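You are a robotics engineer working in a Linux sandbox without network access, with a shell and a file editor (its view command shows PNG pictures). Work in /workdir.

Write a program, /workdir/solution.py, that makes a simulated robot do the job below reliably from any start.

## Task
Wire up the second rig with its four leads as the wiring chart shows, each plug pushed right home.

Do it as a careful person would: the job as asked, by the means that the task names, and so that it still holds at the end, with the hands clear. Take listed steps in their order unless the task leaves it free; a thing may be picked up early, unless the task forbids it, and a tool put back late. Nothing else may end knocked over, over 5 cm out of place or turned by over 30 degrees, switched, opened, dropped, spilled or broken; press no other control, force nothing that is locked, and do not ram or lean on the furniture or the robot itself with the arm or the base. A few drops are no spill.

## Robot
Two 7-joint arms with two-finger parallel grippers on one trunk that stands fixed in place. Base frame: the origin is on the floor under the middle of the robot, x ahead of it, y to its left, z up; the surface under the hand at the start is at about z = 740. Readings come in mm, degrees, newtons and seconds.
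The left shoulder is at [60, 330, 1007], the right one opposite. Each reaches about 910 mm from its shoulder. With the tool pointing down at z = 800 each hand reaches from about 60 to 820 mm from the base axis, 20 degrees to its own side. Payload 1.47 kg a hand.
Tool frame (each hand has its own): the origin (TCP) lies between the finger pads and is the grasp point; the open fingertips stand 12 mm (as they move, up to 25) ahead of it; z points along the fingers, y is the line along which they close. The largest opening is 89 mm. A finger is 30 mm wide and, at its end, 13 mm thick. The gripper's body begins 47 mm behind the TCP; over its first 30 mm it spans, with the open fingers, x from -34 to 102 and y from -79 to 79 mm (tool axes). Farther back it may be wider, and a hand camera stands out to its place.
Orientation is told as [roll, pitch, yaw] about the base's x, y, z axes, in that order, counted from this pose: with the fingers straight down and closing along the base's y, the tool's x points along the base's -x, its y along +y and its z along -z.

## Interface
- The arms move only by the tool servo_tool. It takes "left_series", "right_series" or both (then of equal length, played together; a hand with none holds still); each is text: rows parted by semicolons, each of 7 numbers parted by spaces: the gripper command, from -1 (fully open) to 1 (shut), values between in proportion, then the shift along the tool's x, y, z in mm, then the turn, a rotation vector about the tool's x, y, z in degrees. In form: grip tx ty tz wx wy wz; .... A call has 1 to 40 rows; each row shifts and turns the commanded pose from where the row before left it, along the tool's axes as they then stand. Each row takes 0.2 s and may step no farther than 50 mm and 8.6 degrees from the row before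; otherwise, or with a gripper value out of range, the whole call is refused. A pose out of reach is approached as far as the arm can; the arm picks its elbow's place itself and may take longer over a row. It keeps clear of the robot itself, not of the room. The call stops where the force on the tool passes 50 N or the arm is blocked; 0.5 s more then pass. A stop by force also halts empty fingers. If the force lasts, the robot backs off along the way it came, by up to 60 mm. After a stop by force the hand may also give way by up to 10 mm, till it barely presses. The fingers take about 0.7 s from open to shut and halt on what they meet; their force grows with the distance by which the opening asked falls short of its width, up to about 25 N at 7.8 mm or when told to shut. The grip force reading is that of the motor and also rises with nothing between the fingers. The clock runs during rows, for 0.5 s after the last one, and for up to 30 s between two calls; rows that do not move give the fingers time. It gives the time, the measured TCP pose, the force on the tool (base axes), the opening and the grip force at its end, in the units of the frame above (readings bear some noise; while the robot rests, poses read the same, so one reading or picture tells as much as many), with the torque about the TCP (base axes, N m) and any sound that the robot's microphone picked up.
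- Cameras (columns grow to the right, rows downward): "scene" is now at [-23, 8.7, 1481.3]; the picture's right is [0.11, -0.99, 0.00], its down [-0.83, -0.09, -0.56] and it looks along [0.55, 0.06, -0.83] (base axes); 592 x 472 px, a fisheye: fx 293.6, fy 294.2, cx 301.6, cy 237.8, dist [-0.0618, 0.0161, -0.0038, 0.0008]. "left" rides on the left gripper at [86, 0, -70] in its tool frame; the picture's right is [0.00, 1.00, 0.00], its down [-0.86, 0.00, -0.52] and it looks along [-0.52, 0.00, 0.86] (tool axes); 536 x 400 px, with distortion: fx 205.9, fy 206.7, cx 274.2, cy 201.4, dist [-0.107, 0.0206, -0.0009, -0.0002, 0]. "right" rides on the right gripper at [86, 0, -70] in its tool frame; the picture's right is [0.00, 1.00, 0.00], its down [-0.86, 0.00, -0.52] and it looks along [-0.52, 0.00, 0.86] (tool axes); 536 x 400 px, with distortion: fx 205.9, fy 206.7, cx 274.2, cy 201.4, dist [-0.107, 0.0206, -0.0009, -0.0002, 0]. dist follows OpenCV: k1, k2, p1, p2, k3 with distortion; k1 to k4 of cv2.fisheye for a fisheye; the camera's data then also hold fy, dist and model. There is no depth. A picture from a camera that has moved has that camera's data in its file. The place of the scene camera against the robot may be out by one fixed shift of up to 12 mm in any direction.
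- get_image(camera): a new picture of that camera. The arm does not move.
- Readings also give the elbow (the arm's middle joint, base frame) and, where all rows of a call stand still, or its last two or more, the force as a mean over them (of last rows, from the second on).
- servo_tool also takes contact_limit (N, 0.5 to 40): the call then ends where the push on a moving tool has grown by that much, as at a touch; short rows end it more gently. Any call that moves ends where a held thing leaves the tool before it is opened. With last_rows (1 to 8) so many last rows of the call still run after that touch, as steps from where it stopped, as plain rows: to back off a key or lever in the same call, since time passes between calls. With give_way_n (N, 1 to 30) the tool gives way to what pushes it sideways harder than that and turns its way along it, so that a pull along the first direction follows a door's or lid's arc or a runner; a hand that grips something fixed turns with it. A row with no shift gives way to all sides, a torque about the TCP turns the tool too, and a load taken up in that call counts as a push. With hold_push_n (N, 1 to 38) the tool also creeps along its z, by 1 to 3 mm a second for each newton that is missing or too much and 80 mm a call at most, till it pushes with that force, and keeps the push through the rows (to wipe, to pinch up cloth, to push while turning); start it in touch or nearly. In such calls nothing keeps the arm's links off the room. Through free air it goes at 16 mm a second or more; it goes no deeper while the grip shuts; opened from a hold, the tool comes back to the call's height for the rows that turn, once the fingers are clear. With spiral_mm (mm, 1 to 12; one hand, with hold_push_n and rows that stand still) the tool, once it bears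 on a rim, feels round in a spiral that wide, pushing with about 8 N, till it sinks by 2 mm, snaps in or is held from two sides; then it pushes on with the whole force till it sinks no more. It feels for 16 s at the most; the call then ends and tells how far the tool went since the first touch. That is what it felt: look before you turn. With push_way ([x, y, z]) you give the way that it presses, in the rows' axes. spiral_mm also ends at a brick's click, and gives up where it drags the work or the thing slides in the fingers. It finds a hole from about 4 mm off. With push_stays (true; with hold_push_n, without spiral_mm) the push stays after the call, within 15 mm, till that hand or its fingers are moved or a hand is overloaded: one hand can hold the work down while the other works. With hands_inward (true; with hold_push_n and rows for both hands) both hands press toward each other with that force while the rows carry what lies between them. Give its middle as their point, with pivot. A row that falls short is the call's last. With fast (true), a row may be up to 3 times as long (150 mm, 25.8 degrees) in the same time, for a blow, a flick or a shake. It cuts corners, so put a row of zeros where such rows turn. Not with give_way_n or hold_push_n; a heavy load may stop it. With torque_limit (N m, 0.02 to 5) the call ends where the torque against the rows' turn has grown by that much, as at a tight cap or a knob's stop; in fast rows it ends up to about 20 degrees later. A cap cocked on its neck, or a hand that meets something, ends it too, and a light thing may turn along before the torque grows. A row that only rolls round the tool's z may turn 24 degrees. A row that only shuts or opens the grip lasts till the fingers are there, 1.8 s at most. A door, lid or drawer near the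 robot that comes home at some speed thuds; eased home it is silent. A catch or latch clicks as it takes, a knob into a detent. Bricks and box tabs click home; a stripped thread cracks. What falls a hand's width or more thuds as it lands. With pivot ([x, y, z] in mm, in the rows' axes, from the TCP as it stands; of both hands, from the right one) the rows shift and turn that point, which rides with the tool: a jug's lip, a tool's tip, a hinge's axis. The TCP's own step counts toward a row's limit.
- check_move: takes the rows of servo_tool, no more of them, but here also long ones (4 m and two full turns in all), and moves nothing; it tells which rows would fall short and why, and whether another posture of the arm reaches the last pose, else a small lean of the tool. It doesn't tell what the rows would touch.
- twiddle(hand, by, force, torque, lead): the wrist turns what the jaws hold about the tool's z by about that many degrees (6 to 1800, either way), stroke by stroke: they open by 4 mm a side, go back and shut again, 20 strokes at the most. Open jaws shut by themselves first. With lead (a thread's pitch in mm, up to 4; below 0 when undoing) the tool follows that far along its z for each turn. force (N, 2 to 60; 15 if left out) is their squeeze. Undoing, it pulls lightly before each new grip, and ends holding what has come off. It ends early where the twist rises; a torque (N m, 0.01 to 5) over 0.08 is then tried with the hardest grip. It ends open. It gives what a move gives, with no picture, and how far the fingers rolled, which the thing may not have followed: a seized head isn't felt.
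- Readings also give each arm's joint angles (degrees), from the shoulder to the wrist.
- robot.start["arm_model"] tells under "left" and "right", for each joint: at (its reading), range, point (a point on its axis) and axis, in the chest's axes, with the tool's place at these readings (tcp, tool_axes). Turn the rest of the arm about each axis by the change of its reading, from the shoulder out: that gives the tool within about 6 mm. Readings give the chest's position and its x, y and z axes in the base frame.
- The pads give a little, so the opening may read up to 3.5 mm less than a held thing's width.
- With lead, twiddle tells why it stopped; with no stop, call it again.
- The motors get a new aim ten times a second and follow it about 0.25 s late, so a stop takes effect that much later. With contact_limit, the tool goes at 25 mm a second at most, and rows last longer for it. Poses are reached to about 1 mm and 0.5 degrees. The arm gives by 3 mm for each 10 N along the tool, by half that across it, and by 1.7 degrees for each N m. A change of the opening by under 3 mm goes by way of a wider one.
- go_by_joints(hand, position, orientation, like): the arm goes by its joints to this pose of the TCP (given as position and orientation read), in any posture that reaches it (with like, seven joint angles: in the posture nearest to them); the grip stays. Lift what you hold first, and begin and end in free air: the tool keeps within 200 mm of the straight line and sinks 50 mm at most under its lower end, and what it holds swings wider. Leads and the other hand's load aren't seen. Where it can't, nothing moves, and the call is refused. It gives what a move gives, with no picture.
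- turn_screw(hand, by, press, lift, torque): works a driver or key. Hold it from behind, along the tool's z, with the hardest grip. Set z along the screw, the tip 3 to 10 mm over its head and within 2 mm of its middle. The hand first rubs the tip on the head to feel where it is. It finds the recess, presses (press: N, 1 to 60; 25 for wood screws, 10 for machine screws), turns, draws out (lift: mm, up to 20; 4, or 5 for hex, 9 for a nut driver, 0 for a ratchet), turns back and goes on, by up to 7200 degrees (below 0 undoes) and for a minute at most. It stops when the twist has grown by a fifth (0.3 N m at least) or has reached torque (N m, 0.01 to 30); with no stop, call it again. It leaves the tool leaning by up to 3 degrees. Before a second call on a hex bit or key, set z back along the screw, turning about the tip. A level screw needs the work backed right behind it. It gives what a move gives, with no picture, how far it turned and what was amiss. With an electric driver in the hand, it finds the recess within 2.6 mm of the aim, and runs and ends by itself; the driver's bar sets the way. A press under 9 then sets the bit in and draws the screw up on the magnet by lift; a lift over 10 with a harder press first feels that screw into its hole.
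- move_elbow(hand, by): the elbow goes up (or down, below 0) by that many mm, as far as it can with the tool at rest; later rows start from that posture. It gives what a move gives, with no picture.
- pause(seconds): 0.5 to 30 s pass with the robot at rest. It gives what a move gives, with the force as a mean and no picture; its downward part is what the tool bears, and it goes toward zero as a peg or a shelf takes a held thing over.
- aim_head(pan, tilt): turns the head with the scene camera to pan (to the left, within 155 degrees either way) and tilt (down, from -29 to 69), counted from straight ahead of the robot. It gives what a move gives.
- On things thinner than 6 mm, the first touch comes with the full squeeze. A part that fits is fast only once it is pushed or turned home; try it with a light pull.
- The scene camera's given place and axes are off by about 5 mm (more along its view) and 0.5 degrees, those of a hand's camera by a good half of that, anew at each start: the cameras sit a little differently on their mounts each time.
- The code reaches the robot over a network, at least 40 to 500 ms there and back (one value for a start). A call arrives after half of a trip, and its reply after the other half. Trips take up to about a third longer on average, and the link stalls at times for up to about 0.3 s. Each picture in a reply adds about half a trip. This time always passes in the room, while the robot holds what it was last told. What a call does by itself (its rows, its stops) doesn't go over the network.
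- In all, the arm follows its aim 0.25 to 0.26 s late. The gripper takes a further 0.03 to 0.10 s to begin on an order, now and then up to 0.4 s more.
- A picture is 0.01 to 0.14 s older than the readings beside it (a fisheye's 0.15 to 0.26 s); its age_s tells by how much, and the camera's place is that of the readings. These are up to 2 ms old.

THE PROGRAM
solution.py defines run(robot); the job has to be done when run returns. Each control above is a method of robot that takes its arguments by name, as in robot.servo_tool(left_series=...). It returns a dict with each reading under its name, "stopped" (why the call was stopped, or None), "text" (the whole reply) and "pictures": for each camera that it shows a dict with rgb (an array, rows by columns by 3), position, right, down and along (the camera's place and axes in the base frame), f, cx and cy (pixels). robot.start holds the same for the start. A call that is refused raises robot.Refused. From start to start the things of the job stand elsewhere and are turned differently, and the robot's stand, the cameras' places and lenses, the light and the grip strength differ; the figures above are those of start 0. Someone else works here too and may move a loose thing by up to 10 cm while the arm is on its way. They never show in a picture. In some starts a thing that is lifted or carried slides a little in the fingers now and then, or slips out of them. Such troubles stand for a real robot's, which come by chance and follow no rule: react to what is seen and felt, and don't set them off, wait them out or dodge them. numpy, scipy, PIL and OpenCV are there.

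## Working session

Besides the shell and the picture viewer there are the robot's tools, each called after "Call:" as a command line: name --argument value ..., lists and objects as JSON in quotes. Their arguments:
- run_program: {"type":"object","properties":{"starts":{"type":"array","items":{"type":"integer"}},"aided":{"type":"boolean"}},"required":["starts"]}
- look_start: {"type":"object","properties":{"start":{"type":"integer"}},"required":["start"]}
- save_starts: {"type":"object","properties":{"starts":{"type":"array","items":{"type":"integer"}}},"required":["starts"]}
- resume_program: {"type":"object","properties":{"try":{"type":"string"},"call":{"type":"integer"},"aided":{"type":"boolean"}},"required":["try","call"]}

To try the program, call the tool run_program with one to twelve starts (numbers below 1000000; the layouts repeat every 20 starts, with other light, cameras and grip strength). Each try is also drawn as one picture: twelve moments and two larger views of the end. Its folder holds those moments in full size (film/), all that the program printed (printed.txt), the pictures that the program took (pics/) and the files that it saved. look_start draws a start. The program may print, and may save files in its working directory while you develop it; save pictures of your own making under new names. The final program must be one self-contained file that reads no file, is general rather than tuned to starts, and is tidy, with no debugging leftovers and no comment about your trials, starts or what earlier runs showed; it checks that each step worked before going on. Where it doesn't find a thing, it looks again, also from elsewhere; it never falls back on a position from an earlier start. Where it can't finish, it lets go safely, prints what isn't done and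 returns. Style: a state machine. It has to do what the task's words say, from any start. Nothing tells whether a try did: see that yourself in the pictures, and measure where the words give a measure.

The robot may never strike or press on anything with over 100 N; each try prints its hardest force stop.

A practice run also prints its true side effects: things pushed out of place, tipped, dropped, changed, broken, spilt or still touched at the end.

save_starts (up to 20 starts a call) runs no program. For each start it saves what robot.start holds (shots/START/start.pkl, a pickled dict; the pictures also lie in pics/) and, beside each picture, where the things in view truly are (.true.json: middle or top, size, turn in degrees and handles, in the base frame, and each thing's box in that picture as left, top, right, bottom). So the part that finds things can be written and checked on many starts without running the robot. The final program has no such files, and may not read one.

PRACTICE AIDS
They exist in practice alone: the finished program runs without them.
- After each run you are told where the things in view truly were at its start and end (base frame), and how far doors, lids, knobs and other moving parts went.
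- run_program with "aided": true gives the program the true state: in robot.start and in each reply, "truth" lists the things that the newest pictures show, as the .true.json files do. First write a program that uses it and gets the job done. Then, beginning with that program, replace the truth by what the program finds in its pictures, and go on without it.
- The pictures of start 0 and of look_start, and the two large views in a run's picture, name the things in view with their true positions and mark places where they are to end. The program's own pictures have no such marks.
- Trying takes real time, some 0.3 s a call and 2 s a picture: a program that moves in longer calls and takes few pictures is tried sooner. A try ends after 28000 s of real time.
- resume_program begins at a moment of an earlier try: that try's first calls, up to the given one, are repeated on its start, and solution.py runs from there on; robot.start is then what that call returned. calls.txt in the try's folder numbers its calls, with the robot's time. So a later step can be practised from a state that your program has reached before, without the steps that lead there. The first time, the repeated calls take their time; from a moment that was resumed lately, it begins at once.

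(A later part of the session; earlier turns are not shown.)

```bash
cd /workdir; cat src/50*.py
```

```text
# ----------------------------------------------------------------------------------------- planning

@dataclass
class Grip:
    """Where the fingers take a plug or its cable, and how wide it is there."""
    centre: np.ndarray
    yaw: float
    width: float
    cost: float

    @property
    def opening(self):
        return self.width + 11


@dataclass
class Spot:
    """Where a plug will lie once the fingers have gone to a goal and made a turn."""
    plug: Plug
    goal: np.ndarray
    turn: float
    cost: float = 0.0


@dataclass
class Move:
    """Takes a plug to its socket or, given a spot, only to a better place on the table."""
    hand: str
    plug: Plug
    socket: str
    grip: Grip
    tool_yaw: float
    cost: float
    spot: Spot = None


@dataclass
class Record:
    """What has been tried with the plug for one socket."""
    grips: list = field(default_factory=list)
    misses: int = 0  # setbacks since it was last shifted
    snags: int = 0  # moves in which a cable held it back
    presses: int = 0  # times that it was pressed again


class Clutter:
    """A map of all that is in the way of the fingers about one plug, lying or hanging over the table."""

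    def __init__(self, plans, rig, plug, trail, neighbours, reach):
        around = np.array([-reach, reach])
        self.sheet = Sheet(rig.place(0, 0, plug.centre[2] - rig.table),
                           rig.inward, np.clip(around - rig.before(plug.centre), -BENCH_DEPTH, 0),
                           rig.left, np.clip(around + rig.along(plug.centre), *BENCH_SPAN), 2)
        heights = np.arange(2, SOCKET_HEIGHT + 3, 4) + rig.table - plug.centre[2]
        points = self.sheet.points + heights[:, None, None, None] * UP
        least = np.full(points.shape[:-1], np.inf)
        for plan in plans:
            seen = plan.read(plan.seen, points) > 0.99
            least[seen] = np.minimum(least, plan.read(self.others(plan, plug, trail), points))[seen]
        # Cables that hang from the sockets, and other plugs, are worse than cables that lie flat.
        hanging = ramp(-rig.before(self.sheet.points), -100, -60)
        self.map = ramp(np.where(np.isfinite(least), least, 0).max(0), 0.2, 0.4) * (1 + 3 * hanging)
        for other in neighbours:
            ends = np.round(self.sheet.cell(other.point(np.array([-0.3, 0.3]) * other.shape.length))).astype(int)
            cv2.line(self.map, ends[0, ::-1].tolist(), ends[1, ::-1].tolist(), 4, round(other.shape.width / 2))

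    @staticmethod
    def others(plan, plug, trail):
        """A view's ink but for that of the plug itself and the given part of its cable."""
        def stroke(points, width):
            cells = np.round(plan.sheet.cell(np.array(points))[:, ::-1]).astype(np.int32)
            return cv2.polylines(np.ones(plan.seen.shape, np.float32), [cells], False, 0, int(width))

        shape, slant = plug.shape, np.linalg.norm((plug.centre - plan.eye)[:2]) / (plan.eye - plug.centre)[2]
        body = stroke(plug.point(np.array([-0.4, 0.4]) * shape.length), shape.width + 10 + 8 * slant)
        tip = stroke(plug.point(np.array([-0.3 * shape.length, 0.5 * shape.length + shape.tip - 3])), shape.width + 2)
        own = body * tip * stroke([plug.centre, *trail], 14)
        inks = [ink * (own if colour == plug.colour else tip if colour == "white" else np.maximum(tip, 0.4))
                for colour, ink in plan.inks.items()]
        return cv2.dilate(np.max(inks, axis=0), np.ones((3, 3)))

    def under(self, centres, yaw, opening, margin=0):
        """How many square millimetres of it the fingers would meet, those between them counted most."""
        ahead, aside = np.meshgrid(np.arange(-16 - margin, 17 + margin, 2),
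                                   np.linspace(-1, 1, 31) * (opening / 2 + 14 + margin))
        weights = np.where(np.abs(aside) < opening / 2 + 6 + margin, 1, 0.25) * 2 * (aside[1, 0] - aside[0, 0])
        forward, left = heading(yaw)
        points = centres[..., None, None, :] + ahead[..., None] * forward + aside[..., None] * left
        cells = np.moveaxis(self.sheet.cell(points), -1, 0)
        return (map_coordinates(self.map, cells, order=1) * weights).sum((-2, -1))


def clear_of_boxes(rig, grip):
    """Whether the fingers, which widen upward, stay off the boxes."""
    slant = np.radians(grip.yaw - rig.yaw)
    return rig.before(grip.centre) > 17 * abs(np.cos(slant)) + (grip.opening / 2 + 30) * abs(np.sin(slant))


def tool_yaws(hand, yaw, turn, either_way):
    """The tool's yaws for a grip from which the wrist can still make a turn."""
    for tool_yaw in wrap(yaw) + np.arange(-360, 361, 180 if either_way else 360):
        if all(WRIST_RANGE[0] <= HANDS[hand] * end <= WRIST_RANGE[1] for end in (tool_yaw, tool_yaw + turn)):
            yield tool_yaw


def far_side(colour, other):
    """To which side another lead's sockets lie if the two leads are too short to be hooked together, else 0."""
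    gap = min((PANEL[theirs][0] - PANEL[ours][0] for ours in CHART[colour] for theirs in CHART[other]), key=abs)
    return np.sign(gap) if abs(gap) > 200 else 0


def polyline(*corners):
    return np.concatenate([np.linspace(start, end, 20) for start, end in zip(corners, corners[1:])])


def gap_between(first, second):
    return np.linalg.norm(first[:, None] - second, axis=-1).min()


class Forecast:
    """Foresees how the leads will lie as plugs go in, to find an order in which no cable covers a loose plug."""

    def __init__(self, rig, pairs):
        self.rig, self.pairs = rig, pairs
        self.course, self.hindrance, self.trouble = map(functools.cache, (self.course, self.hindrance, self.trouble))

    def course(self, colour, loose):
        """Points along a lead while only some of its ends are loose: a U of the cable's length, open to the rig."""
        if len(loose) == 2:
            first, second = (self.pairs[socket] for socket in loose)
            return polyline(first.point(20), first.point(-180), second.point(-180), second.point(20))
        first, second = ([self.pairs[socket].centre] * 2 if socket in loose
                         else [self.rig.place(before, PANEL[socket][0], 6) for before in (13, 55)]
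                         for socket in CHART[colour])
        half = (CABLE_LENGTH + 45 - 42 * (2 - len(loose))) / 2
        depth = np.sqrt(max(half ** 2 - np.sum((first[1] - second[1]) ** 2) / 4, 0))
        bottom, aside = (first[1] + second[1]) / 2 - 0.87 * depth * self.rig.inward, 28 * self.rig.left
        return polyline(*first, bottom + aside, bottom - aside, *second[::-1])

    def cover(self, plug, colour, loose=frozenset()):
        """How much a lead is in the way of the fingers at a plug; most where it hangs from its sockets."""
        course = self.course(colour, loose)
        nearness = np.exp(-(np.linalg.norm(course - plug.point(-7), axis=1) / 32) ** 2)
        return np.max(nearness * np.where(self.rig.before(course) < 110, 4, 2))

    def hindrance(self, socket, colour, loose):
        """What another lead adds to the cost of a plug: by covering it, or by being dragged or hooked on its way."""
        plug = self.pairs[socket]
        way = polyline(plug.centre, self.rig.place(75, PANEL[socket][0], 6))
        crossing = np.exp(-(gap_between(self.course(colour, loose), way) / 30) ** 2)
        toll = HOOK if far_side(plug.colour, colour) else 1.5 * (len(loose) == 1)
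        return 2 * np.tanh(self.cover(plug, colour, loose) / 2) + toll * crossing

    def step(self, socket, loose):
        plug, rig = self.pairs[socket], self.rig
        cost = sum(self.hindrance(socket, colour, loose & frozenset(sockets))
                   for colour, sockets in CHART.items() if colour != plug.colour)
        for twin in loose & frozenset(CHART[plug.colour]) - {socket}:
            lane, start, along = PANEL[socket][0], rig.along(plug.centre), rig.along(self.pairs[twin].centre)
            cost += 4 * np.exp(-((along - lane) / 35) ** 2) + 3 * ((along - lane) * (along - start) < 0)
        return cost

    def trouble(self, loose, first=None):
        """The least cost of putting in all of the loose plugs, starting with any or with a given one."""
        if first:
            return self.step(first, loose) + self.trouble(loose - {first})
        return min((self.trouble(loose, socket) for socket in loose), default=0.0)

    def regret(self, socket):
        """How much more trouble is foreseen if this plug goes in next."""
        return self.trouble(frozenset(self.pairs), socket) - self.trouble(frozenset(self.pairs))

    def threatened(self, socket):
        """The other plugs that this plug's lead is foreseen to cover by the time their turn comes."""
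        colour, loose = COLOURS[socket], frozenset(self.pairs) - {socket}
        while loose:
            other = min(sorted(loose), key=functools.partial(self.trouble, loose))
            if COLOURS[other] != colour and self.cover(self.pairs[other], colour, loose & frozenset(CHART[colour])) > 1:
                yield other
            loose -= {other}


def trail_behind(joints, goals):
    """Where the joints of a chain on the table come to lie as the first is drawn straight to each goal."""
    chain = np.repeat(joints[:, None], len(goals), axis=1)
    for share in np.linspace(0.05, 1, 20):
        chain[0] = joints[0] + share * (goals - joints[0])
        for i, length in enumerate(np.linalg.norm(np.diff(joints, axis=0), axis=1)):
            link = chain[i + 1] - chain[i]
            chain[i + 1] = chain[i] + link * length / np.maximum(np.linalg.norm(link, axis=1, keepdims=True), length)
    return chain


class Planner:
    """Lists what can be done next with the loose plugs, the most promising moves first."""

    def __init__(self, rig, plans, pairs, seated, records):
        self.rig, self.plans, self.pairs, self.seated, self.records = rig, plans, pairs, seated, records
        self.cables, self.forecast, self.clutter, self.trails = Cables(plans, rig), Forecast(rig, pairs), None, {}
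        ends = {socket: seated_plug(rig, socket) for socket in seated} | pairs
        for socket, plug in pairs.items():
            twin = ends.get(TWINS[socket])
            self.trails[socket] = self.cables.between(plug, twin) if twin else self.cables.follow(plug)
        self.hooks = {socket: self.hook(socket) for socket in pairs}

    def moves(self):
        """Plain insertions, then shifts of plugs that have none, then insertions that may hook leads together."""
        insertions = self.gather(self.insertions, self.pairs, 56)
        for move in insertions:
            if move.cost < DETOUR:
                yield from self.gather(self.clearances, self.forecast.threatened(move.socket), 150)
                yield move
        shifts = self.gather(self.lifts, self.pairs, 210) + self.gather(self.drags, self.pairs, 400, None)
        for shift in shifts:
            needless = any(move.socket == shift.socket for move in insertions) and not self.caught(shift.socket)
            shift.cost += DETOUR + 2 * self.tries(shift.socket) + HOOK * needless + self.staleness(shift)
        yield from sorted(shifts + [move for move in insertions if move.cost >= DETOUR], key=lambda move: move.cost)

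    def gather(self, kind, sockets, reach, own_links=14):
        """All moves of a kind for some plugs, the cheapest first.

        The clutter is mapped within a reach of each plug, leaving out so many links of its own cable.
        """
        moves = []
        for socket in sockets:
            plug = self.pairs[socket]
            neighbours = [other for other in self.pairs.values() if other is not plug]
            self.clutter = Clutter(self.plans, self.rig, plug, self.trails[socket][:own_links], neighbours, reach)
            moves += [replace(move, cost=move.cost + self.tries(socket) / 2) for move in kind(socket, plug)]
        return sorted((move for move in moves if np.isfinite(move.cost)), key=lambda move: move.cost)

    # What stands in the way

    def tries(self, socket):
        return len(self.records[socket].grips)

    def staleness(self, move):
        """A cost for gripping where the fingers have been before."""
        distances = np.array([np.linalg.norm(move.grip.centre - old.centre) for old in self.records[move.socket].grips])
        return 1.5 * np.sum(np.exp(-(distances / 20) ** 2))

    def fenced(self, socket, start=None):
        """Whether a plug's way to its socket leads over a lead that it must not be hooked to."""
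        plug = self.pairs[socket]
        way = np.linspace(plug.centre if start is None else start, self.rig.place(75, PANEL[socket][0], 3), 200)
        return any(self.cables.read(ink, way).max() > 0.5
                   for colour, ink in self.cables.inks.items() if far_side(plug.colour, colour))

    def hook(self, socket):
        """The link at which the cable of a lead's last loose plug may be hooked to another lead, or None.

        A lead whose sockets are far off must not touch it at all; any other is blamed only after some snags.
        """
        if TWINS[socket] not in self.seated:
            return None
        colour, record, far, near = COLOURS[socket], self.records[socket], [], []
        for other in CHART.keys() - {colour}:
            touching = np.flatnonzero(self.cables.touches(other, self.trails[socket][:-14]))
            (far if far_side(colour, other) else near).extend(touching)
        return max(far) if far else min(near) if near and record.snags > 1 and record.misses else None

    def caught(self, socket):
        return self.fenced(socket) or self.hooks[socket] is not None

    def threaded(self, socket, link=0, goal=None):
        """A cost for as much of a lead as is still through its hook, if need be after a link is drawn to a goal."""
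        hook = self.hooks[socket]
        if hook is None:
            return 0
        drawn = np.linalg.norm(goal - self.trails[socket][hook]) - LINK * (link - hook) if link > hook else 0
        return max(LINK * hook + 70 - drawn, 0) / 5

    def threat(self, plug):
        """How much the other leads that are still to be plugged in would cover a plug."""
        pending = {other.colour for other in self.pairs.values()} - {plug.colour}
        return sum(self.forecast.cover(plug, colour) for colour in pending)

    def crowding(self, plug, margin):
        return float(self.clutter.under(plug.centre, plug.yaw, 28, margin)) / TOLERATED_CLUTTER

    def stretch(self, hand, *places):
        """A cost that grows as a hand has to reach farther from its shoulder."""
        shoulder = np.array([SHOULDER[0], HANDS[hand] * SHOULDER[1]])
        distance = max(np.linalg.norm(place[:2] - shoulder) for place in places)
        across = max(-HANDS[hand] * self.rig.along(place) for place in places)
        return distance / 1000 if distance < ARM_REACH and across < REACH_ACROSS else np.inf

    # Grips

    def grip(self, centre, yaw, width, cost):
        grip = Grip(centre, yaw, width, cost)
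        grip.cost += float(self.clutter.under(centre, yaw, grip.opening)) / TOLERATED_CLUTTER
        return grip if clear_of_boxes(self.rig, grip) else replace(grip, cost=np.inf)

    def body_grip(self, plug, ahead, cost):
        return self.grip(plug.point(ahead), plug.yaw, plug.shape.width, cost if plug.score > LEAST_MATCH else np.inf)

    def lifting_grips(self, plug):
        grips = [self.body_grip(plug, ahead, abs(ahead) / 60) for ahead in range(-21, 22, 7)]
        return sorted(grips, key=lambda grip: grip.cost)

    def cable_grip(self, plug, trail, link):
        """A grip on a link of a cable: best near the plug, where it runs straight and well away from itself."""
        piece = trail[link - 2:link + 3]
        centre, rest = piece.mean(0), np.delete(trail, slice(max(link - 4, 0), link + 5), axis=0)
        cost = (0.5 + link / 25 + (np.linalg.norm(centre - trail[link]) / 2) ** 2
                + 0.5 * np.sum(np.linalg.norm(rest - centre, axis=1) < 22))
        shown = self.cables.read(self.cables.inks[plug.colour], piece).mean() > 0.4
        return self.grip(centre, float(bearing(piece[0] - piece[-1])), CABLE_WIDTH, cost if shown else np.inf)

    # Kinds of moves

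    def insertions(self, socket, plug):
        """Moves that take a plug straight to its socket; after two misses it is shifted first."""
        grips = [self.body_grip(plug, plug.shape.length / 2 - GRIP_BEHIND_FRONT - back, back / 25)
                 for back in (0, 3.5, 7)]
        grip = min(grips, key=lambda grip: grip.cost)
        if grip.cost > max(1, self.tries(socket) - 2) or self.records[socket].misses >= 2:
            return
        cost = grip.cost + 5 * max(0.75 - plug.score, 0) + self.forecast.regret(socket) + HOOK * self.caught(socket)
        for hand in HANDS:
            stretch = self.stretch(hand, plug.centre, self.rig.sockets[socket])
            for tool_yaw in tool_yaws(hand, plug.yaw, wrap(self.rig.yaw - plug.yaw), False):
                yield Move(hand, plug, socket, grip, tool_yaw, cost + stretch)

    def clearances(self, socket, plug):
        """Moves that lift a plug, while it still lies free, a short way out of the path of a lead that is to come."""
        grip = self.lifting_grips(plug)[0]
        if grip.cost < 1 and self.tries(socket) < 2 and not self.caught(socket):
            threat = self.threat(plug)
            reach = 65 if threat < 2 else 100
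            spots = [spot for spot in self.lifted_spots(plug, grip, plug.yaw, reach)
                     if self.threat(spot.plug) < max(0.7, threat / 3) and self.crowding(spot.plug, 4) < 0.5]
            yield from self.shifts(socket, grip, spots, 0)

    def lifts(self, socket, plug):
        """Moves that lift a plug to a clear spot; they are of little use if it is caught or has snagged."""
        record = self.records[socket]
        cost = self.threaded(socket) / 3 + 10 * self.fenced(socket) + 2 * min(record.snags, record.misses)
        for grip in self.lifting_grips(plug)[:2]:
            yield from self.shifts(socket, grip, self.lifted_spots(plug, grip, self.rig.yaw, 180), cost)

    def drags(self, socket, plug):
        """Moves that draw a plug by its cable to a clear spot, or out of a hook."""
        trail = self.trails[socket]
        links = range(3, len(trail) - 12, 2) if TWINS[socket] in self.seated else range(3, min(len(trail) - 2, 13))
        for link in links:
            grip = self.cable_grip(plug, trail, link)
            if grip.cost < 12:
                yield from self.shifts(socket, grip, self.dragged_spots(socket, grip, link), 0)

    def shifts(self, socket, grip, spots, cost):
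        """The moves from a grip to the spot that the plug is easiest to take from: free, near and in line."""
        plug, rig, rated = self.pairs[socket], self.rig, []
        # A lead that is loose at both ends is kept farther from the table's edge.
        farthest = 235 if TWINS[socket] in self.seated else 205
        for spot in spots:
            centre = spot.plug.centre
            if rig.before(centre) < farthest and rig.leeway(centre) > 65:
                spot.cost += (self.crowding(spot.plug, 14) + 2 * self.threat(spot.plug)
                              + np.linalg.norm(centre - plug.centre) / 100 + abs(wrap(spot.plug.yaw - rig.yaw)) / 90
                              + abs(rig.along(centre) - PANEL[socket][0]) / 150 + max(55 - rig.before(centre), 0) / 3)
                rated.append(spot)
        best = [replace(spot, cost=spot.cost + 5 * self.fenced(socket, spot.plug.centre))
                for spot in sorted(rated, key=lambda spot: spot.cost)[:30]]
        for spot in sorted(best, key=lambda spot: spot.cost)[:2]:
            for hand in HANDS:
                total = cost + grip.cost + spot.cost / 3 + self.stretch(hand, grip.centre, spot.goal)
                for tool_yaw in tool_yaws(hand, grip.yaw, spot.turn, True):
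                    yield Move(hand, plug, socket, grip, tool_yaw, total + abs(tool_yaw) / 900, spot)

    # Spots

    def lifted_spots(self, plug, grip, yaw, reach):
        """Where within a reach a plug may be set down at a yaw; not far back, whence its cable would push it."""
        centres = Sheet(plug.centre, self.rig.inward, (-135, 135), self.rig.left, (-150, 150), 15).points
        fit = (((centres - plug.centre) @ heading(plug.yaw)[0] > -35) & (self.rig.before(centres) > 55)
               & (np.linalg.norm(centres - plug.centre, axis=-1) < reach))
        offset = (grip.centre - plug.centre) @ heading(plug.yaw)[0] * heading(yaw)[0]
        return [Spot(Plug(plug.colour, centre, yaw), centre + offset, wrap(yaw - plug.yaw)) for centre in centres[fit]]

    def dragged_spots(self, socket, grip, link):
        """Where a plug trails to as a link of its cable is drawn back, as far as the table and the other end allow."""
        plug, trail, rig = self.pairs[socket], self.trails[socket], self.rig
        ways = heading(grip.yaw + np.arange(-90, 91, 15))[0]
        goals = grip.centre - np.multiply.outer(np.arange(30, 240, 20), ways).reshape(-1, 3)
        fit = (rig.before(goals) > 60) & (rig.before(goals) < 275) & (rig.leeway(goals) > 45)
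        if TWINS[socket] in self.seated:
            fit &= np.linalg.norm(goals - trail[-1], axis=1) < LINK * (len(trail) - link) - 45
        joints = np.vstack([grip.centre, trail[link:2:-7][1:], plug.centre])
        chain = trail_behind(joints, goals[fit])
        turns = wrap(bearing(np.diff(chain, axis=0)) - bearing(np.diff(joints, axis=0))[:, None])
        return [Spot(Plug(plug.colour, centre, wrap(plug.yaw + swing)), goal, turn, self.threaded(socket, link, goal))
                for centre, goal, turn, swing in zip(chain[-1], chain[0], turns[0], turns[-1])]
```

```bash
cd /workdir; cat src/60*.py; cat src/90*.py; cat mk.py final.py
```

```text
# ---------------------------------------------------------------------------------------- the arms

STILL = np.zeros(6)


class Arms:
    """Moves the hands to poses in the base frame and keeps the newest readings."""

    def __init__(self, robot):
        self.robot, self.reading, self.sounds = robot, dict(robot.start), []
        self.aim = {hand: self.pose(hand) for hand in HANDS}
        self.grip = dict.fromkeys(HANDS, -1.0)
        self.seats = {hand: np.zeros(6) for hand in HANDS}

    def pose(self, hand):
        roll, pitch, yaw = self.reading[f"{hand}_orientation"]
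        return np.array(self.reading[f"{hand}_position"], float), attitude(yaw, pitch, roll)

    def yaw(self, hand):
        """The hand's yaw, counted on through the half turn on the side to which its wrist turns far."""
        middle = HANDS[hand] * np.mean(WRIST_RANGE)
        return middle + wrap(self.reading[f"{hand}_orientation"][2] - middle)

    def opening(self, hand):
        return self.reading[f"{hand}_gripper_width"]

    def force(self, hand):
        return np.array(self.reading[f"{hand}_contact_force"], float)

    def call(self, control, **arguments):
        """Calls one of the robot's controls and notes what was heard meanwhile; a refusal is a setback."""
        try:
            reply = control(**arguments)
        except self.robot.Refused as refusal:
            raise Setback(f"a call was refused: {refusal}") from refusal
        self.sounds += [line for line in reply["text"].splitlines() if line.startswith("heard")]
        return reply

    def heard(self, sound):
        return any(sound in line for line in self.sounds)

    def forget(self, sound):
        self.sounds = [line.replace(sound, "") for line in self.sounds]

    def look(self, hand):
        picture = self.call(self.robot.get_image, camera=hand)["pictures"][hand]
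        return View(picture, *self.pose(hand), self.opening(hand), self.seats[hand])

    def set_opening(self, hand, opening):
        """Sets the opening that the next rows ask for; 0 squeezes."""
        self.grip[hand] = float(np.interp(opening, [0, 10.7, 17.8, 30.7, 44.9, 89], [1, 0.75, 0.6, 0.3, 0, -1]))

    def series(self, hand, rows):
        return {f"{hand}_series": ";".join(" ".join(f"{v:.3f}" for v in (self.grip[hand], *row)) for row in rows)}

    def play(self, hand, rows, **options):
        """Plays rows, in as many calls as it takes; tells why it was stopped."""
        for first in range(0, len(rows), 40):
            reply = self.call(self.robot.servo_tool, **self.series(hand, rows[first:first + 40]), **options)
            self.reading.update(reply)
            if reply["stopped"]:
                self.aim[hand] = self.pose(hand)
                return reply["stopped"]
        return None

    def work_fingers(self, hand, opening):
        self.set_opening(hand, opening)
        self.play(hand, [STILL] * 3)

    def rows_to(self, hand, poses, speed, turn_speed=35):
        """Rows that lead through the poses, each leg eased in and out."""
        (position, tool), rows = self.aim[hand], []
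        for goal, goal_tool in poses:
            shift, turn = goal - position, Rotation.from_matrix(tool.T @ goal_tool).as_rotvec(degrees=True)
            count = int(max(np.linalg.norm(shift) / speed, np.linalg.norm(turn) / turn_speed) / 0.2 * 1.3) + 1
            weights = np.minimum(np.minimum(np.arange(count), np.arange(count)[::-1]) + 0.7, max(count / 5, 0.7))
            for share in weights / weights.sum():
                rows.append(np.concatenate([share * shift @ tool, share * turn]))
                tool = tool @ Rotation.from_rotvec(share * turn, degrees=True).as_matrix()
            position = goal
        return rows

    def move(self, hand, poses, speed=200, **options):
        """Takes a hand through a list of (position, tool) poses; to be stopped or to fall short is a setback."""
        stopped = self.play(hand, self.rows_to(hand, poses, speed) + [STILL], **options)
        if stopped:
            raise Setback(f"a move was stopped: {stopped}")
        (goal, goal_tool), (position, tool) = poses[-1], self.pose(hand)
        slant = Rotation.from_matrix(goal_tool.T @ tool).as_rotvec(degrees=True)
        if np.linalg.norm(position - goal) > 8 or np.linalg.norm(slant) > 4:
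            self.aim[hand] = position, tool
            raise Setback(f"the {hand} hand fell short of its pose")
        # Where the hand comes to rest tells, with some scatter, where it is really aimed.
        self.aim[hand] = (goal + position) / 2, goal_tool @ Rotation.from_rotvec(slant / 2, degrees=True).as_matrix()

    def go(self, hand, position, tool, speed=200):
        self.move(hand, [(position, tool)], speed)

    def twisted(self, hand):
        """Whether an arm is far from the posture in which it reaches all over the bench."""
        joints = self.reading[f"{hand}_joint angles"]
        return joints[1] < 10 or np.abs(np.subtract(joints, POSTURE))[:5].max() > 140

    def untwist(self, hand, position):
        """Takes an arm by its joints to that posture, with the fingers down at a place in free air."""
        self.reading.update(self.call(self.robot.go_by_joints, hand=hand, position=position.tolist(),
                                      orientation=[0, 0, 0], like=POSTURE))
        self.aim[hand] = self.pose(hand)

    def creep(self, hand, position, tool, run_up):
        """Comes to a pose in short steps along a run-up, so that the joints' friction is allowed for."""
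        for share in (1, 0.7, 0.45, 0.2, 0):
            self.go(hand, position - share * run_up, tool, 60)

    def feel(self, hand, shift, limit, step=3):
        """Shifts a hand slowly until the push on it has grown by the limit; tells whether it touched."""
        position, tool = self.aim[hand]
        count = int(np.linalg.norm(shift) / step) + 1
        rows = [np.concatenate([shift @ tool / count, np.zeros(3)])] * count
        touched = self.play(hand, rows + [STILL], contact_limit=limit) is not None
        share = (self.pose(hand)[0] - position) @ shift / (shift @ shift) if touched else 1
        self.aim[hand] = position + share * shift, tool
        return touched

    def push(self, hand, way, force, **options):
        """Pushes along a direction; the hand is then aimed beyond its place by as much as the arm gives."""
        position, tool = self.aim[hand]
        self.play(hand, [STILL] * 8, hold_push_n=force, push_way=np.round(way @ tool, 3).tolist(), **options)
        if "spiral_mm" in options:
            position, tool = self.pose(hand)
        self.aim[hand] = position + way * ((self.pose(hand)[0] - position - self.force(hand) / STIFFNESS) @ way), tool

    def reaches(self, hand, poses):
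        (position, tool), rows = self.aim[hand], []
        for goal, goal_tool in poses:
            turn = Rotation.from_matrix(tool.T @ goal_tool).as_rotvec(degrees=True)
            rows.append(np.concatenate([(goal - position) @ tool, turn]))
            position, tool = goal, goal_tool
        return "short" not in self.call(self.robot.check_move, **self.series(hand, rows))["text"]




# ---- development logging
import pickle, time, json, traceback
_log=open('log.txt','w'); _views=[]; _truth={}
def note(*a): print(*a,file=_log,flush=True)
def _f(v,n=1): return '['+' '.join(f'{x:.{n}f}' for x in np.ravel(v))+']'
def _pl(p): return f'{p.colour}{_f(p.centre[:2],0)}{p.yaw:.0f}°s{p.score:.2f}'
class Spy:
    def __init__(s,robot): s.r=robot; s.Refused=robot.Refused; s.start=robot.start; s.n=0; s.pics=0; s.clock=0
    def __getattr__(s,name):
        def call(**k):
            rep=getattr(s.r,name)(**k); s.n+=1; s.clock=rep.get('clock',s.clock)
            if name=='servo_tool':
                hs=[h for h in HANDS if h+'_series' in k]
                extra=[l for l in rep['text'].splitlines() if not l.split(':')[0].replace('left_','').replace('right_','') in ('clock','position','orientation','contact_force','wrist_torque','gripper_width','grip_force','joint angles','elbow','chest position','chest axes','head pan, tilt')]
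                note(f"    #{s.n} t{s.clock:.0f}",*[f"{h[0]} {_f(rep[h+'_position'])} {_f(rep[h+'_orientation'])} F{_f(rep[h+'_contact_force'])} w{rep[h+'_gripper_width']} q{_f(rep[h+'_joint angles'],0)}" for h in hs],{a:b for a,b in k.items() if 'series' not in a} or '',' | '.join(extra)[:300])
            elif name=='go_by_joints': note(f'    #{s.n} t{s.clock:.0f} JOINTS',k['hand'],_f(rep[k['hand']+'_joint angles'],0),rep['stopped'])
            elif name=='check_move':
                if 'short' in rep['text']: note(f"    #{s.n} check",rep['text'][:160].replace('\n',' '))
            elif name=='get_image':
                s.pics+=1; s.truth=rep.get('truth')
                note(f"    #{s.n} pic {len(_views)} {k['camera']}",*([f"{t['name'][0]}{_f(t['centre'],0)}{t['yaw']+90:.0f}/{t['tilt']}" for t in s.truth if 'plug' in t['name']] if s.truth else []))
            return rep
        return call
def _wrap(cls,name,after=None):
    f=getattr(cls,name)
    def g(self,*a,**k):
        if after is None: note(name.upper())
        r=f(self,*a,**k)
        if after: after(self,r,*a,**k)
        return r
    g.__name__=name; setattr(cls,name,g)
for _n in 'prepare withdraw locate survey inspect choose peer grip shift carry insert press examine regrip recover finish'.split(): _wrap(Job,_n)
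def _keep(arms,v,hand):
    p=dict(v.picture); p['rgb']=cv2.imencode('.png',np.asarray(p['rgb']))[1]
    _views.append((hand,p,v.tcp,v.tool,v.opening,getattr(arms.robot,'truth',None),arms.robot.n))
_wrap(Arms,'look',_keep)
_wrap(Job,'loose_plugs',lambda j,r: note('  loose',*[f'{s}:{_pl(p)}' for s,p in r.items()]))
_wrap(Job,'gap',lambda j,r: note(f'  gap {r:.1f} off',_f(j.arms.pose(j.move.hand)[0]-j.home())))
_wrap(Job,'occupied',lambda j,r,s,**k: r or note('  not occupied',s,k))
_wrap(Job,'route',lambda j,r,m: note(f'  try {m.hand} {m.socket} {_pl(m.plug)} grip{_f(m.grip.centre[:2],0)} w{m.grip.width} c{m.grip.cost:.2f} tool{m.tool_yaw:.0f} cost{m.cost:.2f}',_pl(m.spot.plug)+_f(m.spot.goal[:2],0) if m.spot else ''))
_ms=measure_seating
def measure_seating(plans,rig,socket):
    m=_ms(plans,rig,socket); tr=''
    for T in _views[-1][5] or []:
        if 'plug' in T['name'] and T['centre'][2]>756 and np.linalg.norm(np.array(T['centre'])-rig.sockets[socket])<28: tr=f"{_f(T['centre'],0)} yaw{T['yaw']+90:.0f} pitch{90-T['tilt']}"
    note('  seat',socket,m and f'gap{m.gap:.1f} yaw{m.yaw:.1f} pitch{m.pitch:.1f} fault{m.fault:.1f}',tr); return m
_Setback_init=Setback.__init__
def _si(self,m): note('  SETBACK',m); _Setback_init(self,m)
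Setback.__init__=_si
def run(robot):
    spy=Spy(robot); job=Job(spy)
    try: job.run()
    except Exception: note(traceback.format_exc()); raise
    finally:
        note('END rounds',job.idle_rounds,'clock',spy.clock,'calls',spy.n,'seated',len(job.seated))
        pickle.dump(dict(views=_views,seats=job.arms.seats,rig=job.rig and (job.rig.middle,job.rig.yaw,job.rig.sockets)),open('data.pkl','wb'))
# mk.py            -> solution.py with the logger
# mk.py RUN STUB   -> the same, plus a stub that starts from a run's rig
import sys,glob,pickle,numpy as np
src=''.join(open(f).read() for f in sorted(glob.glob('src/*.py')))
if len(sys.argv)>1:
    D=pickle.load(open(f'runs/{sys.argv[1]}/data.pkl','rb')); m,y,S=D['rig']
    src+=f'''
def _setup(job):
    job.rig=Rig({np.array(m).tolist()},{float(y)}); job.rig.sockets={{k:np.array(v) for k,v in { {k:v.tolist() for k,v in S.items()} }.items()}}
    job.arms.seats={{k:np.array(v) for k,v in { {k:v.tolist() for k,v in D['seats'].items()} }.items()}}; job.surveyed=True
'''+open(sys.argv[2]).read()
open('solution.py','w').write(src); compile(src,'solution.py','exec')
import glob,re,ast,collections
src='\n\n\n'.join(open(f).read().strip('\n') for f in sorted(glob.glob('src/[1-8]*.py')))+'\n'
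src=re.sub(r'# -{20,} (.*)\n',lambda m:'# '+'-'*(117-len(m.group(1)))+' '+m.group(1)+'\n',src)
open('solution.py','w').write(src)
tree=ast.parse(src); L=src.splitlines()
print(len(L),'lines')
for i,l in enumerate(L,1):
    if len(l)>120 or l!=l.rstrip(): print('long/trailing',i,len(l))
    if i>3 and not any(L[i-4:i-1]): print('blank',i)
used=collections.Counter()
for n in ast.walk(tree):
    if isinstance(n,ast.Name) and isinstance(n.ctx,ast.Load): used[n.id]+=1
    if isinstance(n,ast.Attribute) and isinstance(n.ctx,ast.Load): used[n.attr]+=1
for n in ast.walk(tree):
    names=[]
    if isinstance(n,(ast.FunctionDef,ast.ClassDef)): names=[n.name]
    elif isinstance(n,(ast.Import,ast.ImportFrom)): names=[a.asname or a.name for a in n.names]
    elif isinstance(n,ast.Name) and isinstance(n.ctx,ast.Store): names=[n.id]
    elif isinstance(n,ast.Attribute) and isinstance(n.ctx,ast.Store): names=[n.attr]
    for k in names:
        if not used[k] and k not in('_','__init__'): print('unused',k,n.lineno)
for f in ast.walk(tree):
    if isinstance(f,ast.FunctionDef):
        loads={n.id for n in ast.walk(f) if isinstance(n,ast.Name) and isinstance(n.ctx,ast.Load)}
        stores={n.id for n in ast.walk(f) if isinstance(n,ast.Name) and isinstance(n.ctx,ast.Store)}|{a.arg for a in f.args.args}
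        for k in stores-loads-{'_','self'}: print('unused local',k,f.name)
```

```bash
cd /workdir; cat src/70*.py
```

```text
# ----------------------------------------------------------------------------------------- the job

# Where the left hand looks from; the right hand mirrors it.
# For the rig: x, y, z and pitch.
SEARCH_POSES = [(470, 180, 1020, -15), (400, 260, 1080, -15), (360, 130, 1060, -5)]
# For the sockets: the place along the front that is looked at, yaw, pitch, roll and distance.
SURVEY_POSES = [(150, 0, -30, 0, 200), (50, 0, -25, 22, 185), (150, 32, -25, 0, 175),
                (150, 0, -5, 0, 190), (150, -32, -25, 0, 175), (215, 0, -25, -22, 185)]
# For the table: before the front, along it and over the table.
TABLE_POSES = [(125, 145, 230), (215, 230, 200), (90, 250, 170), (200, 125, 170), (80, 125, 160)]
# For the plugs in their sockets: along the front.
SOCKET_VANTAGES = [315, 225, 135, 45]
REST_POSE = (190, 400, 230)
OPENING_POSE = (400, 380, 1050)
CAMERA = np.array([86.0, 0, -70])
TRAVEL_HEIGHT, CLEAR_HEIGHT = 105, 220


def nearer_hand(place):
    return "left" if place[1] > 0 else "right"


class Job:
    """The state machine: each state is a method that does one step and returns the next state."""

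    def __init__(self, robot):
        self.arms, self.rig, self.surveyed = Arms(robot), None, False
        self.seated, self.askew, self.doubt = set(), {}, False
        self.records = {socket: Record() for socket in COLOURS}
        self.plans, self.close_ups, self.vantages = [], [], 0
        self.most_seated = self.idle_rounds = 0
        self.move = self.pickup = self.in_hand = None

    def run(self):
        state = self.prepare
        while state:
            try:
                state = state()
            except Setback as setback:
                print(f"Setback: {setback}.")
                state = self.recover

    # Finding the rig

    def prepare(self):
        """Brings both arms into their working posture, high over the table."""
        for hand in sorted(HANDS, key=lambda hand: -abs(self.arms.pose(hand)[0][1])):
            with suppress(Setback):
                self.arms.untwist(hand, np.multiply(OPENING_POSE, [1, HANDS[hand], 1]))
        return self.locate

    def locate(self):
        """Looks for the row of boxes, from other places too if it does not show."""
        views = []
        for x, y, z, pitch in SEARCH_POSES:
            for hand, side in HANDS.items():
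                self.arms.go(hand, np.array([x, side * y, z], float), attitude(0, pitch))
                views.append(self.arms.look(hand))
            self.rig = find_rig(views[-2:]) or find_rig(views)
            if self.rig:
                return self.survey
        raise Setback("the rig was not found")

    def survey(self):
        """Measures the sockets and the cameras' seats from several sides with each hand."""
        views = []
        for hand, side in HANDS.items():
            self.rest_other(hand)
            for along, yaw, pitch, roll, distance in SURVEY_POSES:
                tool = attitude(self.rig.yaw + side * yaw, pitch, side * roll)
                to_target = CAMERA + distance * np.array([-0.48, 0, 0.88])
                self.arms.go(hand, self.rig.place(0, side * along, SOCKET_HEIGHT) - tool @ to_target, tool)
                views.append((hand, self.arms.look(hand)))
                if len(views) == 1:
                    self.rig, _ = measure_rig(self.rig, views, dict(self.arms.seats), 20)
        for slack in (8, 3):
            self.rig, support = measure_rig(self.rig, views, self.arms.seats, slack)
        if min(support[socket] for socket in COLOURS) < 2:
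            raise Setback("not every socket was seen")
        self.surveyed = True
        return self.inspect

    # Deciding

    def inspect(self):
        """Maps the table afresh; the sockets are examined when all are filled or a plug may have come loose."""
        self.move = None
        self.idle_rounds = 0 if len(self.seated) > self.most_seated else self.idle_rounds + 1
        self.most_seated = max(self.most_seated, len(self.seated))
        if self.idle_rounds > MOST_IDLE_ROUNDS:
            return self.finish
        if self.doubt or self.arms.heard("pop") or len(self.seated) == len(COLOURS):
            return self.examine
        self.map_table()
        return self.choose if all(map(self.occupied, self.seated)) else self.examine

    def examine(self):
        """Looks down on every socket from close by, to tell which hold a plug and whether that is right home."""
        plans = []
        for hand, side in HANDS.items():
            self.arms.set_opening(hand, 89)
            for along in SOCKET_VANTAGES:
                self.travel(hand, self.rig.place(-25, side * along, TRAVEL_HEIGHT), self.rig.yaw)
                plans.append(Plan(self.arms.look(hand), self.rig, SOCKET_HEIGHT, reach=200))
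        self.arms.forget("pop")
        seatings = {socket: measure_seating(plans, self.rig, socket) for socket in COLOURS}
        self.seated, self.doubt = {socket for socket in COLOURS if seatings[socket]}, False
        # A plug that has been pressed again needs a plainer fault to be pressed once more.
        self.askew = {socket: seatings[socket] for socket in sorted(self.seated)
                      if seatings[socket].fault > min(1 + self.records[socket].presses / 2, 2)}
        if self.askew:
            return self.regrip
        if len(self.seated) == len(COLOURS):
            return self.finish
        self.map_table()
        return self.choose

    def choose(self):
        """Picks the next move; its plug is looked at closely before it is gripped."""
        for move in Planner(self.rig, self.plans, self.loose_plugs(), self.seated, self.records).moves():
            self.rest_other(move.hand)
            if self.arms.reaches(move.hand, self.route(move)):
                self.move = move
                known = any(np.linalg.norm(move.grip.centre - place) < 40 for place in self.close_ups)
                return self.grip if known else self.peer
        if self.vantages == len(TABLE_POSES):
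            self.idle_rounds, self.doubt = self.idle_rounds + 8, True
            return self.inspect
        self.look_at_table()
        return self.choose

    def peer(self):
        """Looks from close by at the place that is to be gripped."""
        move = self.move
        self.travel(move.hand, self.close_up_position(move), move.tool_yaw)
        plan = Plan(self.arms.look(move.hand), self.rig, reach=200)
        self.plans.append(plan)
        self.close_ups.append(move.grip.centre)
        expected = move.plug.score > 0.7 and plan.distance(move.plug) < 220 and not self.records[move.socket].misses
        if expected and plan.fit(move.plug, [0]).score < LEAST_MATCH:
            raise Setback(f"the {move.plug.colour} plug is not where it was seen")
        return self.choose

    # Handling a plug

    def grip(self):
        """Lowers the fingers about the plug or its cable, and shuts them."""
        arms, move = self.arms, self.move
        hand, grip, tool = move.hand, move.grip, attitude(move.tool_yaw)
        position = self.grip_position(move)
        self.records[move.socket].grips.append(grip)
        arms.set_opening(hand, grip.opening)
        self.travel(hand, position + 44 * UP, move.tool_yaw)
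        for height in (38, 33):
            arms.go(hand, position + height * UP, tool, 60)
        if arms.feel(hand, -30 * UP, 4):
            raise Setback("the fingers came down on something")
        for height in (1.5, 0):
            arms.go(hand, position + height * UP, tool, 60)
        arms.work_fingers(hand, 0)
        self.pickup = arms.pose(hand)
        if arms.opening(hand) > grip.width + 2.5:
            raise Setback(f"the fingers hold more than the {move.plug.colour} lead")
        if move.spot:
            if grip.width > CABLE_WIDTH and arms.opening(hand) < 1:
                raise Setback(f"the fingers missed the {move.plug.colour} plug")
            return self.shift
        position, tool = self.pickup
        axis = move.plug.centre * [1, 1, 0] + (self.rig.table + move.plug.shape.height / 2) * UP
        self.in_hand = (axis - position) @ tool * [1, 0, 1]
        return self.carry

    def shift(self):
        """Moves the plug to its clear spot, low over the table, and lets go."""
        arms, move = self.arms, self.move
        position, _ = self.spot_pose(move)
        self.haul(self.shift_path(move))
        arms.feel(move.hand, position + 1.5 * UP - arms.aim[move.hand][0], 3)
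        self.let_go(move.hand)
        self.records[move.socket].misses = 0
        return self.inspect

    def carry(self):
        """Brings the plug before its socket, over the other leads, and checks that it is still held."""
        self.check_width()
        self.haul(self.carry_path(self.move))
        self.check_width()
        return self.insert

    def insert(self):
        """Leads the tip into the socket, feeling for the hole if it meets the rim."""
        arms, rig, hand, shape = self.arms, self.rig, self.move.hand, self.move.plug.shape
        arms.forget("snap")
        arms.creep(hand, self.home() - (shape.tip + 3) * rig.inward, attitude(rig.yaw), 14 * rig.inward)
        for force, options in ((PUSH / 2, {}), (PUSH - 4, {"spiral_mm": 7})):
            arms.push(hand, rig.inward, force, **options)
            if arms.heard("snap") or self.gap() < ENTERED_GAP:
                return self.press
        raise Setback(f"the plug did not enter {self.move.socket}")

    def press(self):
        """Pushes the plug home, where it should snap in."""
        arms, hand, socket = self.arms, self.move.hand, self.move.socket
        arms.push(hand, self.rig.inward, PUSH + 2 * min(self.records[socket].presses, 3))
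        self.seated.add(socket)
        self.askew.pop(socket, None)
        self.doubt |= not arms.heard("snap")
        self.let_go(hand)
        return self.regrip if self.askew else self.inspect

    def regrip(self):
        """Takes hold of a plug that is in its socket but not right home, and sets it square."""
        arms, rig = self.arms, self.rig
        socket, seating = min(self.askew.items(), key=lambda item: self.records[item[0]].presses)
        self.records[socket].presses += 1
        self.doubt = True
        shape, hand = SHAPES[COLOURS[socket]], nearer_hand(rig.sockets[socket])
        # The hand never leans toward the boxes, neither as it grips nor when the plug is level.
        lean, level = attitude(rig.yaw, min(seating.pitch, 0)), attitude(rig.yaw, -max(seating.pitch, 0))
        hold = [-GRIP_BEHIND_FRONT - 1, 0, fingertip(shape.width) - 6]
        over, lined_up, square = (replace(seating, **change).place(rig, socket, hold)
                                  for change in ({}, {"yaw": 0}, {"yaw": 0, "pitch": 0}))
        grip = Grip(over, rig.yaw, shape.width + abs(seating.yaw) / 2, 0)
        self.move = Move(hand, Plug(COLOURS[socket], over, rig.yaw), socket, grip, rig.yaw, 0)
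        arms.set_opening(hand, grip.opening)
        self.travel(hand, over + 45 * UP - 10 * rig.inward, rig.yaw)
        for height in (26, 20):
            arms.go(hand, over + height * UP - 2 * rig.inward, lean, 60)
        if arms.feel(hand, -20 * UP, 3):
            raise Setback("the fingers came down on something")
        arms.go(hand, lined_up, lean, 20)
        arms.work_fingers(hand, 0)
        self.check_width()
        arms.go(hand, square, level, 20)
        return self.press

    def recover(self):
        """Puts down whatever is held, gets the hands clear and starts over."""
        self.idle_rounds += 1
        if self.move:
            self.records[self.move.socket].misses += 1
        try:
            if self.pickup:
                self.put_down(self.move.hand)
            elif self.move:
                self.let_go(self.move.hand)
        except Setback as setback:
            print(f"Setback: {setback}.")
            self.arms.work_fingers(self.move.hand, 35)
        self.move = self.pickup = None
        if self.idle_rounds > (MOST_IDLE_ROUNDS if self.surveyed else 3):
            return self.finish
        return self.withdraw if self.surveyed else self.prepare

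    def withdraw(self):
        for hand in self.hands_inner_first():
            self.rest(hand)
        return self.inspect

    def finish(self):
        """Takes the hands away and tells what is not done."""
        for hand in self.hands_inner_first() if self.rig else ():
            with suppress(Setback):
                self.rest(hand)
        missing = [f"{colour} lead in {socket}" for socket, colour in COLOURS.items()
                   if socket not in self.seated or socket in self.askew]
        print(f"Not done: {', '.join(missing)}." if missing else "All four leads are plugged in.")

    # Looking

    def map_table(self):
        self.plans, self.close_ups, self.vantages = [], [], 0
        self.look_at_table()

    def look_at_table(self):
        """Adds both hands' views from the next vantage."""
        before, along, height = TABLE_POSES[self.vantages]
        self.vantages += 1
        for hand in self.hands_inner_first():
            self.arms.set_opening(hand, 89)
            if self.arms.twisted(hand):
                self.rest(hand)
            self.arms.move(hand, self.path(hand, self.rig.place(before, HANDS[hand] * along, height), self.rig.yaw))
        self.plans += [Plan(self.arms.look(hand), self.rig) for hand in HANDS]

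    def close_up_position(self, move):
        place = move.grip.centre + 32 * heading(move.tool_yaw)[0]
        return place * [1, 1, 0] + (self.rig.table + TRAVEL_HEIGHT) * UP

    def occupied(self, socket):
        """Whether a plug of the right colour seems to stand straight out of a socket."""
        plug = Plug(COLOURS[socket], self.rig.sockets[socket] - 25 * self.rig.inward, self.rig.yaw)
        plan = nearest(self.plans, plug)
        return plan.read(plan.inks[plug.colour], plug.point(np.arange(-12, 5))).mean() > 0.5

    def loose_plugs(self):
        """The plugs on the table, by socket; a lead's left plug is for its left socket."""
        pairs = {}
        for colour, sockets in CHART.items():
            taken = [self.rig.sockets[socket] for socket in sockets if socket in self.seated]
            free = [socket for socket in sockets if socket not in self.seated]
            plugs = [plug for plug in find_plugs(self.plans, colour)
                     if not any(self.hides(plug, place) for place in taken)] if free else []
            plugs = sorted(plugs[:len(free)], key=lambda plug: -self.rig.along(plug.centre))
            if len(plugs) == len(free) or self.vantages > 1:
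                pairs.update(zip(free, plugs))
            if len(plugs) + 1 == len(free) and self.vantages == len(TABLE_POSES):
                twin = plugs[0] if plugs else seated_plug(self.rig, TWINS[free[0]])
                pairs[free[-1]] = Cables(self.plans, self.rig).far_end(twin)
        return pairs

    def hides(self, plug, socket):
        """Whether what seems to be a plug on the table is the plug in a socket, or its cable."""
        eye = nearest(self.plans, plug).eye
        raised = eye + (plug.centre - eye) * (socket[2] - eye[2]) / (plug.centre[2] - eye[2])
        return self.rig.before(raised) < 55 and abs((raised - socket) @ self.rig.left) < 9

    # Feeling

    def check_width(self):
        plug = self.move.plug
        if abs(self.arms.opening(self.move.hand) - plug.shape.width) > 2:
            raise Setback(f"the fingers do not hold the {plug.colour} plug by its sides")

    def home(self):
        """Where the TCP is when the plug in the hand is home."""
        front = self.rig.sockets[self.move.socket] - self.move.plug.shape.length / 2 * self.rig.inward
        return front - attitude(self.rig.yaw) @ self.in_hand

    def gap(self):
        return (self.home() - self.arms.pose(self.move.hand)[0]) @ self.rig.inward

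    # Moving

    def path(self, hand, position, yaw):
        """The way to a pose with the fingers down: up, across and down again."""
        start, tool = self.arms.aim[hand]
        level = self.rig.table + TRAVEL_HEIGHT
        first, last = (place + max(level - place[2], 0) * UP for place in (start, position))
        halfway = attitude((self.arms.yaw(hand) + yaw) / 2)
        turning = [((first + last) / 2, halfway)] if abs(self.arms.yaw(hand) - yaw) > 120 else []
        return [(first, tool), *turning, (last, attitude(yaw)), (position, attitude(yaw))]

    def hands_inner_first(self):
        return sorted(HANDS, key=lambda hand: HANDS[hand] * self.rig.along(self.arms.pose(hand)[0]))

    def travel(self, hand, position, yaw):
        self.rest_other(hand)
        self.arms.move(hand, self.path(hand, position, yaw))

    def rest(self, hand):
        """Takes a hand out to its own side; by its joints, from high up, if the arm is twisted or stuck."""
        arms, (before, along, height) = self.arms, REST_POSE
        place = self.rig.place(before, HANDS[hand] * along, height)
        if np.linalg.norm(arms.pose(hand)[0] - place) > 20:
            with suppress(Setback):
                arms.move(hand, self.path(hand, place, self.rig.yaw))
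        position, tool = arms.aim[hand]
        if arms.twisted(hand) or np.linalg.norm(position - place) > 20:
            arms.go(hand, position * [1, 1, 0] + place[2] * UP, tool)
            arms.untwist(hand, place)

    def rest_other(self, hand):
        self.rest(next(other for other in HANDS if other != hand))

    def grip_position(self, move):
        clearance = 1 if move.grip.width == CABLE_WIDTH else 2.5
        return move.grip.centre * [1, 1, 0] + (self.rig.table + clearance + fingertip(move.grip.width)) * UP

    def lift_path(self, move, height):
        """Up from the grip, and back from the boxes far enough to turn."""
        lifted, tool = self.grip_position(move) + height * UP, attitude(move.tool_yaw)
        return [(lifted, tool), (lifted - max(65 - self.rig.before(lifted), 0) * self.rig.inward, tool)]

    def carry_path(self, move):
        path = self.lift_path(move, 42)
        staging = self.rig.sockets[move.socket] * [1, 1, 0] - 75 * self.rig.inward + path[0][0][2] * UP
        return path + [(staging, attitude(self.rig.yaw))]

    def spot_pose(self, move):
        return move.spot.goal * [1, 1, 0] + self.grip_position(move) * UP, attitude(move.tool_yaw + move.spot.turn)

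    def shift_path(self, move):
        position, tool = self.spot_pose(move)
        height = 14 if move.grip.width == CABLE_WIDTH else 40
        return self.lift_path(move, height) + [(position + height * UP, tool)]

    def route(self, move):
        """All the poses that a move leads through."""
        route = self.path(move.hand, self.close_up_position(move), move.tool_yaw)
        route.append((self.grip_position(move), attitude(move.tool_yaw)))
        if move.spot:
            return route + self.shift_path(move)
        return route + self.carry_path(move) + [(self.rig.sockets[move.socket] + 22 * UP, attitude(self.rig.yaw))]

    def haul(self, path):
        """Moves what the hand holds along a path, and stops if a cable holds it back."""
        try:
            self.arms.move(self.move.hand, path, 90, contact_limit=MOST_TENSION)
        except Setback as setback:
            record = self.records[self.move.socket]
            record.snags, record.misses = record.snags + 1, record.misses + 1
            raise Setback(f"the {self.move.plug.colour} lead was held back") from setback

    def put_down(self, hand):
        position, tool = self.arms.aim[hand]
        if position[2] > self.pickup[0][2] + 5 and self.arms.opening(hand) > 0.8:
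            position = position - max(90 - self.rig.before(position), 0) * self.rig.inward
            self.arms.go(hand, position, tool, 60)
            self.arms.feel(hand, (self.pickup[0][2] + 1 - position[2]) * UP, 3)
        self.let_go(hand)

    def let_go(self, hand):
        """Opens the fingers a little and draws them up; a cable that hangs on them is given slack to fall off."""
        arms, rig = self.arms, self.rig
        arms.work_fingers(hand, max(arms.opening(hand) + 10, self.move.grip.opening))
        self.pickup = None
        position, tool = arms.pose(hand)[0], arms.aim[hand][1]
        position = position - np.clip(30 - rig.before(position), 0, 8) * rig.inward
        arms.move(hand, [(position + 4 * UP, tool), (position + 30 * UP, tool)], 100)
        for _ in range(4):
            if not arms.feel(hand, (rig.table + CLEAR_HEIGHT - arms.aim[hand][0][2]) * UP, 2.5, step=5):
                return
            pull = arms.force(hand) * [1, 1, 0]
            position = arms.aim[hand][0] + 50 * pull / max(np.linalg.norm(pull), 1)
            position[2] = max(position[2] - 40, rig.table + TRAVEL_HEIGHT)
            arms.go(hand, position, tool, 100)
            arms.work_fingers(hand, 89)


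def run(robot):
    Job(robot).run()
```

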